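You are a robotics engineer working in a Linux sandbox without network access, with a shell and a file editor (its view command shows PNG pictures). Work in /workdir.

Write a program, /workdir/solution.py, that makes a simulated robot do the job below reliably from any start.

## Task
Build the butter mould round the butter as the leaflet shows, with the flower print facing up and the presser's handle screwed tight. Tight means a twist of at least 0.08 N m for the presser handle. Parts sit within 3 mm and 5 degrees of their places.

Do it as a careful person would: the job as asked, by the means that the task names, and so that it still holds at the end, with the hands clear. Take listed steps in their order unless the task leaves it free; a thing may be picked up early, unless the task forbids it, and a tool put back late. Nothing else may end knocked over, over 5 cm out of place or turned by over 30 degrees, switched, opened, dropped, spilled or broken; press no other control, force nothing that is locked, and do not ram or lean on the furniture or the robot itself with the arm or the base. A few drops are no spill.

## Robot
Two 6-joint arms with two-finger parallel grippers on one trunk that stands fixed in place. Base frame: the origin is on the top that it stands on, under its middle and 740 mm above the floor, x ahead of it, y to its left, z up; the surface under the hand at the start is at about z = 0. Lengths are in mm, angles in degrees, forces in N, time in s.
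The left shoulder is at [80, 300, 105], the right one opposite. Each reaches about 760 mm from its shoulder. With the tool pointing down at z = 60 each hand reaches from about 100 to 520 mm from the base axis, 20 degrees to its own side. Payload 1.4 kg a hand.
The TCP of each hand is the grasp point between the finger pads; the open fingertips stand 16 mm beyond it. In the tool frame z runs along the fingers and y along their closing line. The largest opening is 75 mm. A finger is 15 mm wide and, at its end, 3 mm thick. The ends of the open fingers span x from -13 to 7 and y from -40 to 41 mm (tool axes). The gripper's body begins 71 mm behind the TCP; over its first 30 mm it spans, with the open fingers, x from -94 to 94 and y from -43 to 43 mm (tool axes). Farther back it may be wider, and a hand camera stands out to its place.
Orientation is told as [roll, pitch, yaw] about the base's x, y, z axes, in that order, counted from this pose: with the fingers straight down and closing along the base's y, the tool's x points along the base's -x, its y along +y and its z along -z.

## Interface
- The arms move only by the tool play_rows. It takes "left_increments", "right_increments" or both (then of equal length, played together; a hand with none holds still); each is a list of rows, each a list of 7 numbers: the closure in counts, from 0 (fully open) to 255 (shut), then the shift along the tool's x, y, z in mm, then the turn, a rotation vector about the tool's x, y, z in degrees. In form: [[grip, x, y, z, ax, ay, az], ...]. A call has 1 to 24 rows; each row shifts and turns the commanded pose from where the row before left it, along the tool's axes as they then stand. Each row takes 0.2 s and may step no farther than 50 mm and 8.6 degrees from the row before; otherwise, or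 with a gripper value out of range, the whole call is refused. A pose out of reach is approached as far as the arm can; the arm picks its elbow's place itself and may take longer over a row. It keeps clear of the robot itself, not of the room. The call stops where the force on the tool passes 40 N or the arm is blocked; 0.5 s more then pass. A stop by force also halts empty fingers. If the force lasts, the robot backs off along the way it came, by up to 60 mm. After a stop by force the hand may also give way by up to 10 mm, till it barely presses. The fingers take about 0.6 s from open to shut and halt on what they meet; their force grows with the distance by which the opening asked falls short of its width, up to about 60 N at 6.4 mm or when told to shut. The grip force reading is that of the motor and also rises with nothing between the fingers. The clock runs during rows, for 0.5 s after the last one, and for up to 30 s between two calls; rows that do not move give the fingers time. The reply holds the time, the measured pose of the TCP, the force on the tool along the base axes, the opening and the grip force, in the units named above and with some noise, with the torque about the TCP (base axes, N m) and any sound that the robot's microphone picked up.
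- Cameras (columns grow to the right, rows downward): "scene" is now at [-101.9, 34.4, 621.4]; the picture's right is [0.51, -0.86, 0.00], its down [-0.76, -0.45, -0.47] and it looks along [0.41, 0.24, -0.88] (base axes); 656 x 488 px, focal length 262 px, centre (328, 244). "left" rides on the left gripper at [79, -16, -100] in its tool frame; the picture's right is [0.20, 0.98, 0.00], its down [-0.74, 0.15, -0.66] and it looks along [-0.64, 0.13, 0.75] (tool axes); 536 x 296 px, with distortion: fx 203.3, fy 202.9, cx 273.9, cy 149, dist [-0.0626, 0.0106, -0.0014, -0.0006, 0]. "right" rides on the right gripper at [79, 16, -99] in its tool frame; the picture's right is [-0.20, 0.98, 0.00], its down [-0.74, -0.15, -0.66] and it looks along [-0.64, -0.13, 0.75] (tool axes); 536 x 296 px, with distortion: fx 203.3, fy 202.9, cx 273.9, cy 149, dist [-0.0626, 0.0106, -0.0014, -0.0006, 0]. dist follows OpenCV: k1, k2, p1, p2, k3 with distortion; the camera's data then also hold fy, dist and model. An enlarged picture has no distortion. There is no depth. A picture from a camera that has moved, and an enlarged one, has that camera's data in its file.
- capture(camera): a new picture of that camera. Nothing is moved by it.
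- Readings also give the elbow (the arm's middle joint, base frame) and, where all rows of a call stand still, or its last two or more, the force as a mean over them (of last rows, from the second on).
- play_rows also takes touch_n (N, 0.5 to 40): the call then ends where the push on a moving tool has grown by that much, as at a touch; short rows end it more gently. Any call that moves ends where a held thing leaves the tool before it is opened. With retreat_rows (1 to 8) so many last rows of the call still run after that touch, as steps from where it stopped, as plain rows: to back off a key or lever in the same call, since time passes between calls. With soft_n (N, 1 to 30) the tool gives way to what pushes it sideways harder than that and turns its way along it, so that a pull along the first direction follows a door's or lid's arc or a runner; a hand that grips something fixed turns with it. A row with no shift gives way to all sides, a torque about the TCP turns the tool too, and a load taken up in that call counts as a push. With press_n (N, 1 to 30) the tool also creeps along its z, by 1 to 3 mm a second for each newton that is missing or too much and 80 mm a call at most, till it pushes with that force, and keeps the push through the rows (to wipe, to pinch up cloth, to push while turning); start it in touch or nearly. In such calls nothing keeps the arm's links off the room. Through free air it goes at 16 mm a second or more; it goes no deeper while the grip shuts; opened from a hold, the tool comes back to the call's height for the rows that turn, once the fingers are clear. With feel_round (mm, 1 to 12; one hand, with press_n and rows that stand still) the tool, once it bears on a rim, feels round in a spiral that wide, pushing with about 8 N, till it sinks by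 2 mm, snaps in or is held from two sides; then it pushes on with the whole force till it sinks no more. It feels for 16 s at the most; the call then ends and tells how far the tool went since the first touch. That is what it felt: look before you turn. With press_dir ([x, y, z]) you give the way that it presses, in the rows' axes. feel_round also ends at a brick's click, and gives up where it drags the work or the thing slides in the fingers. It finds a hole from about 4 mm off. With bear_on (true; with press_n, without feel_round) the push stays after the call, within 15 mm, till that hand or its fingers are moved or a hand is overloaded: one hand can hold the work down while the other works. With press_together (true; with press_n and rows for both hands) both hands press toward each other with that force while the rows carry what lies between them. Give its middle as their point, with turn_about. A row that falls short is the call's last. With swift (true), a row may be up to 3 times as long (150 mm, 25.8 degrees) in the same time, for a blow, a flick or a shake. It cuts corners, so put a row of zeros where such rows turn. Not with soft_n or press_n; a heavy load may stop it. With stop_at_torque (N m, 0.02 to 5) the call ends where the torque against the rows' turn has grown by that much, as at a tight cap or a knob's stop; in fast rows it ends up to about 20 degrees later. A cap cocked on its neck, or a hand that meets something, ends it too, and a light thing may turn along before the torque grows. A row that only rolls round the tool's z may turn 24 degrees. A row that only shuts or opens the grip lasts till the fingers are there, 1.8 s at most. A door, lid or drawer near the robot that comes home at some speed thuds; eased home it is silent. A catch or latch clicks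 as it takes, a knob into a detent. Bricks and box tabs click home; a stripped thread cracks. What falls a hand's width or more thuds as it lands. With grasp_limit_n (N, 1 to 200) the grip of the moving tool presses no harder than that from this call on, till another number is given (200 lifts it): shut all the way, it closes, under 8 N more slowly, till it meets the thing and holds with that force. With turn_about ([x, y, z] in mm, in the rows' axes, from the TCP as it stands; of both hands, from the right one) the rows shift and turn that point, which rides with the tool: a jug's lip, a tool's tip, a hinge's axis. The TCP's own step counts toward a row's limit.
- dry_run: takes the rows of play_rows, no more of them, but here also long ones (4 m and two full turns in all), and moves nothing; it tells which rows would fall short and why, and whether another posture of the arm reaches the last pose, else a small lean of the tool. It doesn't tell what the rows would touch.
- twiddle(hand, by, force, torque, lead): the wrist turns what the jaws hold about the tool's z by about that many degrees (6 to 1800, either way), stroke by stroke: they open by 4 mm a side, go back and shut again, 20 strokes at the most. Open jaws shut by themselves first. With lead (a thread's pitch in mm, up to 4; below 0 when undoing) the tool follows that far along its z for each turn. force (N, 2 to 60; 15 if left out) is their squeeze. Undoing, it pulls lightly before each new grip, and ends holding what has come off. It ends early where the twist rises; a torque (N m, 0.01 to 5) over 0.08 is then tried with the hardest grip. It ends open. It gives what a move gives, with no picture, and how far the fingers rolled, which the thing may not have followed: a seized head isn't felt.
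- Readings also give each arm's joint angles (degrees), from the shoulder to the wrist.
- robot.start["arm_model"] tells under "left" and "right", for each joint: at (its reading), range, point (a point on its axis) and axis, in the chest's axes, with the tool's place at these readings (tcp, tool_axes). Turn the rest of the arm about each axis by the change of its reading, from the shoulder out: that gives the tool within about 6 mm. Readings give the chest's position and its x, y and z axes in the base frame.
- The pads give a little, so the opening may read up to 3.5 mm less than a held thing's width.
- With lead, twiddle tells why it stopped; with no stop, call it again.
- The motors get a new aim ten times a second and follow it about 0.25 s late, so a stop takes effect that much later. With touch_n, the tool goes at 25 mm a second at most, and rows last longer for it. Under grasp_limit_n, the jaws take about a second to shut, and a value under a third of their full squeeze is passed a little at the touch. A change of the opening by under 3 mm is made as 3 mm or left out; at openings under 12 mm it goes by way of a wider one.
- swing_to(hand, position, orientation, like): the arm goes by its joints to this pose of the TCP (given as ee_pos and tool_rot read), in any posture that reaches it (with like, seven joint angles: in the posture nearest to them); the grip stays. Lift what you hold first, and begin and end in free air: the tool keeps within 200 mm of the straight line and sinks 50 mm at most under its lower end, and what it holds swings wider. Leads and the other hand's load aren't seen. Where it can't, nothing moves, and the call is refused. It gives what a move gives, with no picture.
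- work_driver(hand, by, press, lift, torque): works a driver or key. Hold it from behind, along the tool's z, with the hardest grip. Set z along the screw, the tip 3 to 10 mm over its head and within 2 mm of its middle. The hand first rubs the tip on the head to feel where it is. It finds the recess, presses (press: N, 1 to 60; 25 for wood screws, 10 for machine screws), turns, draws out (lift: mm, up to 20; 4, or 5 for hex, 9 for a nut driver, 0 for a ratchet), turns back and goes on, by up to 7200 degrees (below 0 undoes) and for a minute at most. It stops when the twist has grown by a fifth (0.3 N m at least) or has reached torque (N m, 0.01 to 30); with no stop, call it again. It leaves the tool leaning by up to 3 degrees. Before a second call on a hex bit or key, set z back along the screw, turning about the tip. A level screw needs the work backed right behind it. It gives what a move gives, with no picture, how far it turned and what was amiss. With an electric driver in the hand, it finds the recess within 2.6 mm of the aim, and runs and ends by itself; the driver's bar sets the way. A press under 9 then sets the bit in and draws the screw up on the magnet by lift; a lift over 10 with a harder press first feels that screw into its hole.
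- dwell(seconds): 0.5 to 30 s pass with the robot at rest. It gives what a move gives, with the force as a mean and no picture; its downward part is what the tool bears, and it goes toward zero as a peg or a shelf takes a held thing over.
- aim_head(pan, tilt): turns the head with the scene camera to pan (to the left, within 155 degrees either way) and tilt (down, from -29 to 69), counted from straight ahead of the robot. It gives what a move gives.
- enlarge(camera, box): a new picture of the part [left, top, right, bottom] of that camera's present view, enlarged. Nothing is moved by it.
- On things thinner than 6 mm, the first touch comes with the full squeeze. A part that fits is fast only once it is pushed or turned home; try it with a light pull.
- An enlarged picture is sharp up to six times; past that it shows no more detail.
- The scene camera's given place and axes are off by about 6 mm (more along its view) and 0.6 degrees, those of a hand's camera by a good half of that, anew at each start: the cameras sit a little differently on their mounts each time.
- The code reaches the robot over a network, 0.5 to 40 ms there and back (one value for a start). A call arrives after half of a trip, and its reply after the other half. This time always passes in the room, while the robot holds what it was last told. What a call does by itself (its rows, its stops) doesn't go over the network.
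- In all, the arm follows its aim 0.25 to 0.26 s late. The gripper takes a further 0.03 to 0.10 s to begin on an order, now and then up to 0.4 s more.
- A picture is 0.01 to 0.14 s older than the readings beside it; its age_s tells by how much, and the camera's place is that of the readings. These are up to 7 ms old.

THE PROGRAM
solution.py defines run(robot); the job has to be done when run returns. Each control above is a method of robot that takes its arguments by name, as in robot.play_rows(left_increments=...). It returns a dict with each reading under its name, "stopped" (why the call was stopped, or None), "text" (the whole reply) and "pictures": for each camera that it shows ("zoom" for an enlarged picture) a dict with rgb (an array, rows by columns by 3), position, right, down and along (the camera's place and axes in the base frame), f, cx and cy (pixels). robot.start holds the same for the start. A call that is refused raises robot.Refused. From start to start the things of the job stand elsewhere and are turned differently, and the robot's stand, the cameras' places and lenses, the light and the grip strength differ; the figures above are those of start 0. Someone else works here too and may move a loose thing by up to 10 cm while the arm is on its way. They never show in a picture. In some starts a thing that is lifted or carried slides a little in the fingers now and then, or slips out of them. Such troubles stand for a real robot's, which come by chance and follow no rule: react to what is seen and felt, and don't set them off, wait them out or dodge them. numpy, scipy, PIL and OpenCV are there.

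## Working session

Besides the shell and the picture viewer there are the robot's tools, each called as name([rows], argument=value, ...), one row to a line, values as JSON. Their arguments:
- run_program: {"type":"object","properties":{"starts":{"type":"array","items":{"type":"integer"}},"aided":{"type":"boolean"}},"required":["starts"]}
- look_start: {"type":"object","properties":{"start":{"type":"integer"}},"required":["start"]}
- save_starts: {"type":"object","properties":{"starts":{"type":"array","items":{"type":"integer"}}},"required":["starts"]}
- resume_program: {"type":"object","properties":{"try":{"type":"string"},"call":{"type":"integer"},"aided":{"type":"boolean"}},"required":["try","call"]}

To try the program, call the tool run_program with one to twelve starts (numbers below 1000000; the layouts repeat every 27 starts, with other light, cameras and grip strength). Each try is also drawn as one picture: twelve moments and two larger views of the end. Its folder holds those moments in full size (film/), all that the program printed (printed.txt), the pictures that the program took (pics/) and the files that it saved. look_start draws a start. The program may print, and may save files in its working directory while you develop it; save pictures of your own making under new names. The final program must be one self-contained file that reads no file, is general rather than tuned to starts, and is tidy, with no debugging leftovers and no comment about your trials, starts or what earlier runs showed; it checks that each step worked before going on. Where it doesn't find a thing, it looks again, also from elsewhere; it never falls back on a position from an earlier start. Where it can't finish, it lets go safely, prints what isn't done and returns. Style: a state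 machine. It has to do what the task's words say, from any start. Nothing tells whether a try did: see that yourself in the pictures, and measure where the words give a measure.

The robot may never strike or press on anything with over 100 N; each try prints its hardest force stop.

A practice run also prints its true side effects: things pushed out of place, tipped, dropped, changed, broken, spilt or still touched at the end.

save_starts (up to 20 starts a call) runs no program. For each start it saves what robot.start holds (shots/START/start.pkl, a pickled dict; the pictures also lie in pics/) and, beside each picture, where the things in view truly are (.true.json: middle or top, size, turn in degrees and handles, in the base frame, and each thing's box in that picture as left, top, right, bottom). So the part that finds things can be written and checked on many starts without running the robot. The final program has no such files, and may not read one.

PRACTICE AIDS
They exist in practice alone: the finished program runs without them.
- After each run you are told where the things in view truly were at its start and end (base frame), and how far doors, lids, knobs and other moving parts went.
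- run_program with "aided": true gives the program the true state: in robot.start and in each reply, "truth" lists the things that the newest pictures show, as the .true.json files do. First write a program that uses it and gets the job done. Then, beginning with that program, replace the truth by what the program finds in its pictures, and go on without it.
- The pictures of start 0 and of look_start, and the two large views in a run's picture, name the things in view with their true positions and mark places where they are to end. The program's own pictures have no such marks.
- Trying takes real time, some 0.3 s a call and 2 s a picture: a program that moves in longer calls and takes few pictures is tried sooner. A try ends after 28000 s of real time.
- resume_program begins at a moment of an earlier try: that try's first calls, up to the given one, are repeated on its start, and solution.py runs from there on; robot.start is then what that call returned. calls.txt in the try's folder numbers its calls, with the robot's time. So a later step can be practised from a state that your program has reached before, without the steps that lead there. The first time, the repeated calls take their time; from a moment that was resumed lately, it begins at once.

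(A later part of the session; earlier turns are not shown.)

```bash
cd /workdir && wc -l src/*.py && cat src/harness.py && cat build.py && cat tmp/x.py
```

```text
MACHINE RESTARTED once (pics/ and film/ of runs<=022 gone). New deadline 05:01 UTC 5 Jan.
022 findings: butter crushed by grasp_limit closing (use position control instead); note_slid accepted wild fits at low support; check too strict; side boards knocked out (27, 32).
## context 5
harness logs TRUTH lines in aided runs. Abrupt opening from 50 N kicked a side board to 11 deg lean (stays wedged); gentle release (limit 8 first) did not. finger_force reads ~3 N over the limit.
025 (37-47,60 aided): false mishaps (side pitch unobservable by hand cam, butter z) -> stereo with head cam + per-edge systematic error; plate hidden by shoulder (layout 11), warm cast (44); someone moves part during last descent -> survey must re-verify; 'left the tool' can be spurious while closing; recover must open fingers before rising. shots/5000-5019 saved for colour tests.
   119 src/arm.py
    49 src/explore_lib.py
   240 src/eyes.py
   112 src/find.py
    86 src/harness.py
     4 src/head.py
   480 src/job.py
   115 src/kin.py
    78 src/parts.py
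   287 src/plan.py
   181 src/shape.py
   194 src/vision.py
   144 src/world.py
    40 src/x1.py
    40 src/x2.py
    22 src/x3.py
  2191 total


# ================================================================ development harness
import pickle, os, time, traceback
np.set_printoptions(precision=2, suppress=True, linewidth=200)
LOG = open("log.txt", "w")
os.makedirs("ov", exist_ok=True); os.makedirs("ck", exist_ok=True)
class Counted:
    def __init__(s, robot, n=0): s._r, s.n, s.t = robot, n, 0
    def __getattr__(s, k):
        v = getattr(s._r, k)
        if k in ("start", "Refused"): return v
        def call(**kw):
            s.n += 1; r = v(**kw); s.t = r.get("time_s", s.t)
            if r.get("stopped"): trace("STOPPED", k, r["stopped"])
            if "out of reach" in r.get("text", ""): trace("STOPPED reach", r["text"].split("out of reach")[1][:150].replace("\n", " "))
            snd = r.get("sound") or r.get("sounds")
            if snd: trace("SOUND", snd)
            elif any(w in r.get("text", "") for w in ("hear", "sound", "thud", "click", "crack")): trace("TEXT", r["text"][-300:])
            if "truth" in r: log_truth(r["truth"])
            return r
        return call
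KNOWN = []
SHORT = {"butter mould base": "base", "flower print plate": "plate", "chilled butter block": "butter", "grooved side board": "side", "end board": "end", "clamping yoke": "yoke", "presser plate": "presser", "presser handle": "handle"}
def log_truth(things):
    things = things["things"] if isinstance(things, dict) else things
    now = [(SHORT.get(t["name"], t["name"]), *map(int, t["centre"]), int(t["yaw"]), int(t["tilt"])) for t in things]
    new = [t for t in now if t not in KNOWN]
    names = [t[0] for t in now]
    KNOWN[:] = [t for t in KNOWN if t not in now and names.count(t[0]) < (2 if t[0] in ("side", "end", "yoke") else 1)][-30:] + now
    if new: trace(" TRUTH", *["%s(%d,%d,%d y%d t%d)" % t for t in new])
ROBOT = None
def trace(*a):
    print(f"{ROBOT.n:4d} {ROBOT.t:5.0f}", *[f"{x:.2f}" if isinstance(x, (float, np.floating)) else x for x in a], file=LOG, flush=True)
def show(job, view, label, n=None):
    if isinstance(view, list):
        for k, v in enumerate(view): show(job, v, label, ROBOT.n - len(view) + 1 + k)
        return compare(job, label)
    n = n or ROBOT.n
    w = job.world; view.T = w.pose(view.camera); k = 1.5
    im = cv2.resize(view.rgb, None, fx=k, fy=k, interpolation=cv2.INTER_CUBIC)
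    names = [n for n in w.things() if n not in SCENERY and np.linalg.norm(w.pose(n)[:3, 3] - view.T[:3, 3]) < (450 if view.camera != "scene camera" else 2000)]
    for n in names + ([kind_of(view.camera)] if label == "fingers" else []):
        s = Samples(w.shape(n), w.pose(n), view, w.surroundings(view, [n]), 7.0)
        if not len(s.edge): continue
        off, tr = s.offsets(w.pose(n), 2.5)
        for p, o, t in zip(s.pixels, off, tr):
            c = (0, 255, 0) if abs(o) < 0.8 and t > .3 else ((0, 200, 255) if t > .3 else (255, 0, 255))
            cv2.circle(im, tuple(np.round(((p + .5) * k - .5) * 16).astype(int).tolist()), 14, c, -1, cv2.LINE_AA, 4)
    cv2.putText(im, f"{n} {label}", (4, 16), 0, 0.55, (255, 255, 0), 2)
    cv2.imwrite(f"ov/{n:04d}.jpg", im[..., ::-1], [cv2.IMWRITE_JPEG_QUALITY, 88])
def compare(job, label):
    base = [t for t in KNOWN if t[0] == "base"]; name = job.leg.name
    if base and job.leg.goal and name in job.world.value:
        B = job.world.pose("base"); yaw = yaw_of(B) + wrap(base[-1][4] - yaw_of(B), 180)
        est = apply(inv(B) @ job.world.pose(name), [0, 0, 14.5 if name == "presser" else BULK[kind_of(name)][2] / 2])
        d = [(est - apply(inv(flat(*base[-1][1:3], yaw, 3)), t[1:4]), t[5]) for t in KNOWN if t[0] == kind_of(name)]
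        if d: e, tilt = min(d[-2:], key=lambda x: np.linalg.norm(x[0])); trace("  ERR", label, kind_of(name), e, "tilt", float(np.degrees(np.arccos(min(job.world.pose(name)[2, 2], 1)))), tilt)
class Saver(pickle.Pickler):
    def persistent_id(s, o):
        if o is ROBOT: return "ROBOT"
        if isinstance(o, type) and globals().get(o.__name__) is o: return o.__name__
class Loader(pickle.Unpickler):
    def persistent_load(s, k): return globals()[k]
def mark(job, state):
    trace("==", state.__name__, job.leg.name if job.leg else "")
    for v in [job.eyes.table, *job.eyes.lens.values()]:
        if v is not None: v.slopes = {}
    if job.eyes.table is not None: job.eyes.table.maps = {"table": job.eyes.table.maps["table"]}; job.eyes.table.colour = None
    for v in job.eyes.lens.values(): v.colour = v.rgb = None
    for a in job.arms.values(): a.reply = {k: v for k, v in a.reply.items() if k != "pictures"}
    if state.__name__ in CHECKPOINTS:
        with open(f"ck/{ROBOT.n:04d}.pkl", "wb") as f: Saver(f).dump((job, state.__name__, ROBOT.n))
CHECKPOINTS = ("choose", "line_up", "push", "screw", "check", "grasp", "give_up", "carry", "recover", "regrip")
def run(robot):
    global ROBOT
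    ROBOT = Counted(robot); t0 = time.time()
    try:
        if RESUME:
            job, state, ROBOT.n = Loader(open(RESUME, "rb")).load()
            job.run(getattr(job, ENTER or state))
        else:
            job = Job(ROBOT); job.run(job.wake)
    except Exception:
        trace(traceback.format_exc()); print(traceback.format_exc()[-600:])
    trace("END real", time.time() - t0, "cpu", time.process_time())
import sys,re,os
# build.py final | dev [checkpoint [state [extra.py]]]
src=''.join(open(f'/workdir/src/{n}.py').read() for n in 'head kin shape vision find parts arm world eyes plan job'.split())
a=sys.argv[1:]+[None]*4
if a[0]=='final':
    src=''.join(l for l in src.splitlines(True) if not re.match(r'\s*(trace|show|mark)\(',l))
else:
    src+=open('/workdir/src/harness.py').read()+f"RESUME={a[1] and a[1]!='-' and os.path.abspath(a[1])!r}\nENTER={(a[2] if a[2]!='-' else None)!r}\n"+(open(a[3]).read() if a[3] else '')
open('/workdir/solution.py','w').write(src); compile(src,'solution.py','exec'); print(len(src.splitlines()),'lines')
PATIENCE=4
```

```bash
cd /workdir && cat src/job.py
```

```text
# ---------------------------------------------------------------- the job

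PARK = {"left": np.array([135.0, 60, 25, 30, 0, 0]), "right": np.array([-135.0, 60, 25, 30, 0, 0])}
OTHER = {"left": "right", "right": "left"}
HANDLE_SQUEEZE = 16.0
PATIENCE = 12


class Job:
    """The state machine: each state is a method that returns the next state, or raises a Setback."""

    def __init__(self, robot):
        self.robot = robot
        self.arms = {side: Arm(robot, side) for side in MOUNT}
        self.world = World(self.arms, robot.start)
        self.eyes = Eyes(robot, self.world)
        self.filled, self.lost, self.trued, self.failed, self.strokes = {}, {}, set(), [], []
        self.leg = self.source = self.intent = self.trouble = self.gates = None
        self.setbacks = self.progress = 0

    def run(self, state):
        while state:
            mark(self, state)
            try:
                state = state()
            except (Setback, self.robot.Refused) as trouble:
                trace("SETBACK", trouble)
                self.setbacks, self.trouble = self.setbacks + 1, trouble
                state = self.recover if self.setbacks < PATIENCE else self.give_up

    # ---- helpers

    @property
    def arm(self):
        return self.arms[self.leg.side]

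    @property
    def kind(self):
        return kind_of(self.leg.name)

    def carrying(self):
        return self.leg is not None and self.leg.name in self.world.children(self.leg.side)

    def gripping(self):
        narrowest, width = 0.7 * self.leg.grip.width, self.leg.grip.width
        return narrowest < self.arm.reading("opening") < width + 2.5 and self.arm.reading("finger_force") > 1

    def balls(self, side):
        held = [np.c_[apply(self.world.value[n], skin(kind_of(n))[:, :3]), skin(kind_of(n))[:, 3]]
                for n in self.world.children(side) if kind_of(n) in BULK]
        return np.concatenate([hand_balls(side, self.arms[side].reading("opening")), *held])

    def travel(self, side, q, speed=1.0):
        arm = self.arms[side]
        path = find_path(self.world, side, arm.q, q, self.balls(side))
        trace("travel", side, q, "none" if path is None else len(path))
        if path is None:
            raise Setback(f"the {side} arm has no clear way")
        arm.swing(path, speed)

    def rise(self, height):
        side = self.leg.side
        self.arm.follow([above(self.world, side, self.world.pose(side), h) for h in np.linspace(3, height, 5)], 0.3)

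    def parked(self, side):
        return np.abs(self.arms[side].q - PARK[side]).max() < 5

    def park(self, side):
        if not self.parked(side):
            self.travel(side, PARK[side])

    def allowed(self, side, qs):
        """Shun a posture that has failed twice, and ask the robot about those that come close to its own body."""
        if sum(s == side and np.abs(q - qs[0]).max() < 3 for s, q in self.failed) > 1:
            return False
        T = self.world.tool_at(side, qs[0])
        toward = min((np.r_[at[:2] - T[:2, 3], 0] for at in (*MOUNT.values(), np.zeros(3))), key=np.linalg.norm)
        if np.linalg.norm(toward) > 270 and qs[0][2] < 125 or not self.parked(OTHER[side]):
            return True
        qs = np.r_[[above(self.world, side, T, height) for height in (85, 55)], qs[::-1]]
        closer = shift(*8 * toward / np.linalg.norm(toward))
        good = self.arms[side].reaches(inverse(side, closer @ forward(side, qs)))
        trace(" allowed", side, qs[-1], good)
        return good

    def seat(self, goal):
        """A part's place, going by how the mould really stands."""
        world, T = self.world, PLACES[goal]
        if kind_of(goal) in ("end", "yoke", "presser"):
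            a, b = (apply(world.value[self.filled[side]] @ inv(PLACES[side]), [T[0, 3], PLACES[side][1, 3], 93])
                    for side in ("side A", "side B"))
            skew = np.degrees((b[0] - a[0]) / 64) if goal != "presser" else 0
            T = flat(*((a + b) / 2)[:2], skew) @ shift(-T[0, 3]) @ T
        if goal == "handle":
            return world.pose("presser") @ shift(z=BULK["presser"][2])
        return world.pose("base") @ T

    def target(self):
        return self.seat(self.leg.goal) @ self.leg.place if self.leg.goal else self.leg.place

    def misplacement(self):
        """Shift and turn of the part from its target, in the target's axes."""
        return untwist(inv(self.target()) @ self.world.pose(self.leg.name))

    def pick_posture(self, height):
        leg = self.leg
        return entering(self.world, leg.side, SKEW_OUT.get(self.kind), self.source @ leg.spin, leg.grip.T, height)[0]

    def place_posture(self, height, offset=np.eye(4)):
        leg, skew = self.leg, SKEW_IN.get(self.kind) if self.leg.goal else None
        return entering(self.world, leg.side, skew, self.target() @ offset, inv(self.world.value[leg.name]), height)[0]

    def watch(self):
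        """Look at the carried part and the mould together, as a whole and close up."""
        leg, eyes, world = self.leg, self.eyes, self.world
        if not self.gripping():
            raise Setback(f"the {leg.name} has left the fingers")
        views = eyes.views(leg.side, leg.name)
        if leg.goal:
            eyes.note_mould(views)
        eyes.note_held(views, leg.name)
        show(self, views, "watch")
        trace("watch", self.misplacement(), "in hand", untwist(world.value[leg.name] @ leg.spin @ leg.grip.T))

    def close(self):
        """Grip firmly; the butter is held by an opening just under its width, which squeezes it with a few newtons."""
        arm, width = self.arm, self.leg.grip.width
        if self.kind != "butter":
            return arm.shut(HANDLE_SQUEEZE if self.kind == "handle" else 200)
        for opening in width - np.array([1.9, 2.5, 3.1]):
            arm.open(width + 3)
            arm.open(opening, 4)
            trace("butter", opening, arm.reading("opening"), arm.reading("finger_force"))
            if arm.reading("finger_force") > 2:
                break

    def astray(self, goal, name):
        """How far a part is from a place, as a share of what the job allows; a side board has to be upright for the yokes."""
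        kind, middle = kind_of(name), shift(z=BULK[kind_of(name)][2] / 2)
        T = inv(PLACES[goal] @ middle) @ self.world.value[name] @ middle
        off = min((untwist(T @ turn("z", spin)) for spin in SPINS.get(kind, [0, 180])), key=np.linalg.norm)
        trace("  off", name, off) if np.linalg.norm(off) < 20 else 0
        return max(np.linalg.norm(off[:3]) / 3, np.linalg.norm(off[3:]) / (2.5 if kind == "side" else 5))

    def take_stock(self):
        """Which places are filled, going by where the parts were last seen; what is shut in by later parts has to stay."""
        world = self.world
        kept = {"plate": "butter", "butter": "side", "presser": "handle", "handle": "handle"}
        kinds = {kind_of(n) for n in world.things() if world.parent[n] in ("base", "presser")}
        filled = {goal: name for goal, name in self.filled.items() if kept.get(goal) in kinds}
        for goal in PLACES:
            for name in world.children("base"):
                if kind_of(name) == kind_of(goal) and self.astray(goal, name) < (1 if goal in self.filled else 0.7 + 0.05 * self.setbacks):
                    filled[goal] = name
        self.filled = filled

    def lose(self):
        self.lost[self.leg.name] = self.eyes.middle(self.leg.name)
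        self.world.forget(self.leg.name)

    # ---- states: getting ready

    def wake(self):
        """Raise each hand, find its camera's true place by its fingers, and swing the arm out of the head's view."""
        for side, arm in self.arms.items():
            raised = np.array([-np.sign(MOUNT[side][1]) * 10, -5, 85, 20, 0, 0])
            arm.swing([arm.q - [0, 35, 0, 0, 0, 0], raised])
            for opening in (75, 25):
                arm.open(opening)
                view = self.eyes.snap(side)
                self.eyes.note(view, side, tries=2, least=0.3)
                show(self, view, "fingers")
            trace("lens", side, untwist(inv(self.eyes.mount[side]) @ self.world.value[side + " camera"]))
            arm.swing([np.r_[PARK[side][0], raised[1:]], PARK[side]])
        return self.survey

    def survey(self):
        for side in MOUNT:
            self.park(side)
        self.eyes.survey()
        for name, place in self.lost.items():
            if name not in self.world.value:
                seats = [self.seat(goal) for goal in PLACES if kind_of(goal) == kind_of(name) and goal not in self.filled]
                self.eyes.seek(name, place, seats)
        self.take_stock()
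        return self.choose

    def choose(self):
        """Plan the next move for the first step of the leaflet that is not done."""
        world = self.world
        wanting = [goal for goal in PLACES if goal not in self.filled]
        if not wanting:
            return self.finish
        kind = kind_of(wanting[0])
        names = [n for n in world.things() if kind_of(n) == kind and n not in self.filled.values()]
        names = [n for n in names if world.parent[n] == "base"] or names
        if not names or "base" not in world.value:
            raise Setback(f"no {'base' if names else kind} is in sight")
        goals = {goal: self.seat(goal) for goal in wanting if kind_of(goal) == kind}
        held = None
        if self.carrying():
            names, held = [self.leg.name], self.leg.grip._replace(T=inv(world.value[self.leg.name]))
        leg = choose_leg(world, names, goals, self.leg and self.leg.side, self.eyes.bare, self.allowed, held)
        if leg is None:
            self.failed.clear()
            raise Setback(f"the {kind} is out of reach")
        self.leg = leg._replace(place=inv(goals[leg.goal]) @ leg.place) if leg.goal else leg
        trace("LEG", leg.name, leg.side, leg.goal, "lean", np.degrees(np.arctan2(-leg.grip.T[2, 0], -leg.grip.T[2, 2])), leg.grip.T[:3, 3], leg.cost, leg.place[:3, 3])
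        if held:
            return self.carry
        if not self.parked(OTHER[leg.side]):
            self.park(OTHER[leg.side])
            return self.choose
        return self.approach if leg.side in self.trued else self.true_up

    def true_up(self):
        """Before an arm's first work, look over the table with its camera to learn how far its readings are off."""
        side, world = self.leg.side, self.world
        self.trued.add(side)
        offsets = [world.pose(n)[:2, 3] - MOUNT[side][:2] for n in ("base", "rack", self.leg.name) if n in world.value]
        for x, y in sorted(offsets, key=lambda offset: np.linalg.norm(offset) > 550):
            self.travel(side, np.array([np.clip(np.degrees(np.arctan2(y, x)), -60, 60), -15, 105, 80, 0, 0]))
            view = self.eyes.snap(side)
            good = self.eyes.true_up(view)
            show(self, view, "true up")
            if good:
                break
        return self.choose

    # ---- states: moving a part

    def approach(self):
        """Bring the hand over the part and find it with the hand's camera."""
        leg, world = self.leg, self.world
        self.source = world.pose(leg.name)
        self.intent = self.pick_posture(0)
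        self.arm.open(min(leg.grip.width + 18, 75))
        self.travel(leg.side, above(world, leg.side, self.source @ leg.spin @ leg.grip.T, leg.grip.depth + 70))
        view = self.eyes.snap(leg.side)
        found = self.eyes.take_in(view, leg.name)
        show(self, view, "approach")
        if not found:
            world.forget(leg.name)
            raise Setback(f"the {leg.name} is gone")
        moved = untwist(inv(self.source) @ world.pose(leg.name))
        if np.abs(moved).max() > 15:
            raise Setback(f"the {leg.name} has been moved")
        return self.grasp

    def grasp(self):
        """Look again from close by, come down round the part, grip it and lift it clear."""
        leg, world, arm, kind = self.leg, self.world, self.arm, self.kind
        self.source = world.pose(leg.name)
        self.travel(leg.side, self.pick_posture(leg.grip.depth + 12), 0.7)
        seen = False
        for span in (None, 80):
            view = self.eyes.snap(leg.side, span and apply(self.source @ leg.spin, leg.grip.T[:3, 3]), span)
            seen |= self.eyes.note(view, leg.name, 1)
            show(self, view, "grasp")
        if not seen:
            raise Setback(f"the {leg.name} is not under the hand")
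        self.source = world.pose(leg.name)
        arm.follow([self.pick_posture(h) for h in np.linspace(leg.grip.depth + 6, 2.5, 4)], 0.3)
        arm.follow([self.pick_posture(0)], 0.1)
        off = untwist(inv(world.pose(leg.side)) @ self.source @ leg.spin @ leg.grip.T)
        self.close()
        trace("grasp", off, arm.reading("opening"), arm.reading("finger_force"))
        if not self.gripping():
            arm.open(leg.grip.width + 18)
            raise Setback(f"the fingers missed the {leg.name}")
        lift = max(entry_of(world, leg.name) + CLEAR, 20)
        nominal = inv(leg.spin @ leg.grip.T)
        doubt = [1.5, 0.5, 1.5, 4, 4, 4] if kind == "handle" else [1.2, 0.3, 1.2, 0.6, 1.5, 0.6]
        world.put(leg.name, twist(off * [1, 0, 1, 0, 1, 0]) @ nominal, spread(doubt, inv(nominal)), leg.side)
        if leg.goal and kind == "side" and np.abs(self.misplacement()[:3]).max() < 4:
            self.gates = [-2]
            return self.line_up
        arm.follow([self.pick_posture(h) for h in np.linspace(2, lift, 4)], 0.25)
        return self.carry

    def carry(self):
        leg, world, kind = self.leg, self.world, self.kind
        self.gates = list(GATES[kind]) if leg.goal else [0]
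        self.intent = self.place_posture(leg.grip.drop if leg.goal else 0)
        aside = shift(y=20) if leg.goal and kind == "side" else np.eye(4)
        tool = self.target() @ aside @ inv(world.value[leg.name])
        self.travel(leg.side, above(world, leg.side, tool, self.gates[0] + 35), 0.7)
        if not self.gripping():
            raise Setback(f"the {leg.name} has left the fingers")
        view, expected = self.eyes.snap(leg.side), self.target()
        if leg.goal and not self.eyes.take_in(view, "base"):
            raise Setback("the base is not under the hand")
        show(self, view, "carry")
        if np.abs(untwist(inv(expected) @ self.target())).max() > 15:
            raise Setback("the base has been moved")
        return self.line_up if leg.goal else self.set_down

    def set_down(self):
        arm = self.arm
        arm.follow([self.place_posture(12)], 0.4)
        self.watch()
        arm.follow([self.place_posture(h) for h in (6, 2)], 0.15)
        arm.follow([self.place_posture(-2)], 0.08, free=False)
        trace("down", self.misplacement())
        return self.release

    def line_up(self):
        """Come down to just over the next gate, by sight."""
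        arm, gate = self.arm, self.gates[0]
        if self.misplacement()[2] > gate + 25:
            arm.follow([self.place_posture(gate + 14, shift(y=5 if self.kind == "side" else 0))], 0.4)
        self.watch()
        for height in (7, 3, 3, 3, 3):
            for _ in range(3):
                arm.follow([self.place_posture(gate + height)], 0.1, free=gate == GATES[self.kind][0])
                trace("  fk ", self.misplacement(), arm.aim - arm.q)
                if np.hypot(*self.misplacement()[:2]) < 0.2 * height:
                    break
            self.watch()
            if height == 3 and np.hypot(*self.misplacement()[:2]) < 0.9:
                break
        return self.release if self.kind == "butter" else self.push

    def push(self):
        """Press the part lightly through the gate, feeling round if it bears on the rim."""
        leg, arm, gate = self.leg, self.arm, self.gates[0]
        depth, through = max(gate - 7, leg.grip.drop - 2), max(gate - 2.5, leg.grip.drop + 1.5)
        arm.follow([self.place_posture(h) for h in np.linspace(gate + 1, depth, 3)], 0.06, free=False)
        trace("pushed", self.misplacement(), arm.reading("force"))
        for size in (1.5, 2.5, 3.5):
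            if self.misplacement()[2] > through:
                bias = -np.clip(self.misplacement()[:2], -2, 2)
                path = [self.place_posture(depth, shift(*bias + size * np.sin([a / 3, a]))) for a in np.arange(1, 19) * np.pi / 3]
                arm.play(arm.leading(path))
                trace("wiggled", self.misplacement(), arm.reading("force"))
                self.watch()
        if self.misplacement()[2] > through:
            raise Setback(f"the {leg.name} does not go in")
        self.gates.pop(0)
        if self.kind == "handle":
            self.strokes = []
            return self.screw
        floor = self.gates[0] + 10 if self.gates else leg.grip.drop - 1
        if depth > floor:
            arm.follow([self.place_posture(h) for h in np.linspace(depth, floor, 6)], 0.2, free=False)
        if self.gates:
            return self.line_up
        self.watch()
        return self.release

    def release(self):
        leg, world, arm, kind = self.leg, self.world, self.arm, self.kind
        hold, T = inv(world.value[leg.name]), world.pose(leg.name)
        if kind != "butter":
            arm.relax()
            arm.shut(8)
        arm.open(leg.grip.width + 2.5, force=8)
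        arm.open(leg.grip.width + (7 if leg.grip.width < 20 and leg.goal else 14))
        if leg.goal:
            x, y, _, _, _, yaw = self.misplacement() * (kind == "butter")
            world.put(leg.name, inv(world.pose("base")) @ self.target() @ flat(x, y, yaw), seated(kind), "base")
        else:
            self.eyes.stand(leg.name, shift(*(T - leg.place)[:2, 3]) @ leg.place, (3, 3, 3))
        skew = SKEW_IN.get(kind) if leg.goal else None
        arm.follow([entering(world, leg.side, skew, T, hold, h)[0] for h in np.linspace(2, leg.grip.depth + 10, 4)], 0.25)
        return self.check

    def check(self):
        """See from two heights that the part sits where it belongs, and that those before it still do."""
        leg, world, eyes, seen = self.leg, self.world, self.eyes, set()
        for height in (0, 55):
            if height:
                self.rise(height)
            views = eyes.views(leg.side, leg.name, 90 + height)
            if leg.goal:
                seen |= eyes.note_mould(views, leg.name)
            elif eyes.weigh(views, leg.name, 1) > 0.4:
                seen.add(leg.name)
            show(self, views, "check")
        trace("CHECK", leg.name, leg.name in seen, self.misplacement())
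        if leg.name not in seen:
            self.lose()
            raise Setback(f"the {leg.name} is not where it was put")
        self.take_stock()
        if leg.goal and leg.goal not in self.filled:
            raise Setback(f"the {leg.name} does not sit right")
        if len(self.filled) > self.progress:
            self.progress, self.setbacks, self.failed = len(self.filled), 0, []
        return self.choose

    # ---- states: the handle

    def screw(self):
        """Turn the handle clockwise as far as the wrist goes; once it is tight, the light grip slips round it."""
        world, arm, side = self.world, self.arm, self.leg.side
        height, axis = self.misplacement()[2], self.target()[:3, 3]
        tool = self.target() @ shift(z=height + (-2.5 if height > 8 else 1.0)) @ inv(world.value["handle"])
        sweep = max(screw_sweep(world, side, tool, axis), 20)
        twists = []
        for angles in np.array_split(np.arange(5, sweep + 1, 5.0), 3):
            arm.play(arm.leading(world.joints_for(side, about(axis, -angles) @ tool)), slipping=True)
            twists.append(arm.reading("torque")[2])
        trace("stroke", height, sweep, twists, arm.reading("force"), arm.reading("finger_force"))
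        self.strokes.append((sweep, twists))
        arm.relax()
        arm.open(52)
        world.put("handle", shift(z=BULK["presser"][2] + height), spread([0.3, 0.3, 1.5, 1, 1, 0]), "presser")
        world.loosen("presser", spread([1.5, 0.8, 0.2, 0.3, 0.3, 1.5]))
        return self.regrip

    def regrip(self):
        """Swing the open fingers back round the handle, see how far down it is, and grip it anew unless it is tight."""
        world, eyes, arm, side = self.world, self.eyes, self.arm, self.leg.side
        spins, grips = turn("z", np.arange(0, 360, 10.0)), [grip for grip in GRIPS["handle"] if grip.T[2, 2] < -0.7]
        stud, axis = self.seat("handle"), self.seat("handle")[:3, 3]
        tools = stud @ shift(z=self.misplacement()[2]) @ spins[:, None] @ np.array([grip.T for grip in grips])
        k, g = np.unravel_index((screw_sweep(world, side, tools, axis) - 250 * tools[..., 2, 2]).argmax(), tools.shape[:2])
        now = world.pose(side)
        back = wrap(yaw_of(tools[k, g]) - yaw_of(now) - 90) + 90
        path = [about(axis, back * t) @ blend(now, about(axis, -back) @ tools[k, g], t) for t in np.linspace(0.1, 1, 10)]
        arm.follow(world.joints_for(side, np.array(path)), 0.8)
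        seen = False
        for span in (None, 75):
            view = eyes.snap(side, span and axis + 15 * UP, span)
            for name in ["base", *world.children("base")]:
                eyes.note(view, name)
            seen |= eyes.note(view, "handle", 1)
            show(self, view, "regrip")
        if not seen:
            world.forget("handle")
            raise Setback("the handle has come off the stud")
        self.leg = self.leg._replace(grip=grips[g], spin=np.eye(4), place=spins[k])
        height = self.misplacement()[2]
        running = np.median([twists for _, twists in self.strokes[:5]])
        resisted = [max(twists) - running for _, twists in self.strokes[-2:]]
        trace("regrip", height, "lean", np.degrees(np.arccos(-grips[g].T[2, 2])), back, resisted, untwist(world.value["presser"]))
        if height < 2.5 and min(resisted) > 0.11:
            self.filled["handle"] = "handle"
            self.rise(45)
            return self.choose
        if sum(sweep for sweep, _ in self.strokes) > 2500:
            raise Setback("the handle does not come tight")
        arm.follow([world.joints_for(side, self.target() @ shift(z=height) @ grips[g].T)], 0.1)
        self.close()
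        world.put("handle", inv(grips[g].T), spread([0.5] * 6), side)
        return self.screw

    # ---- states: after a setback, and the end

    def recover(self):
        """Get the hand clear, take stock of what it holds, and doubt what has been seen."""
        leg, world = self.leg, self.world
        if leg is None:
            return self.survey
        if self.intent is not None:
            self.failed.append((leg.side, self.intent))
            self.intent = None
        if self.carrying() and not self.gripping():
            self.lose()
        if not self.carrying() and self.arm.reading("opening") > 4 and self.arm.reading("finger_force") > 1:
            self.arm.open(self.arm.reading("opening") + 8, 3, 8)
        world.loosen(leg.side, spread(2 * SLACK))
        if world.pose(leg.side)[2, 3] < 230 and not self.parked(leg.side):
            self.rise(50)
        return self.choose if self.carrying() else self.survey

    def finish(self):
        for side in MOUNT:
            self.park(side)
        print("The mould is built and its handle is tight.")

    def give_up(self):
        print(f"Not done: {', '.join(goal for goal in PLACES if goal not in self.filled)} ({self.trouble}).")


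def run(robot):
    job = Job(robot)
    job.run(job.wake)
```

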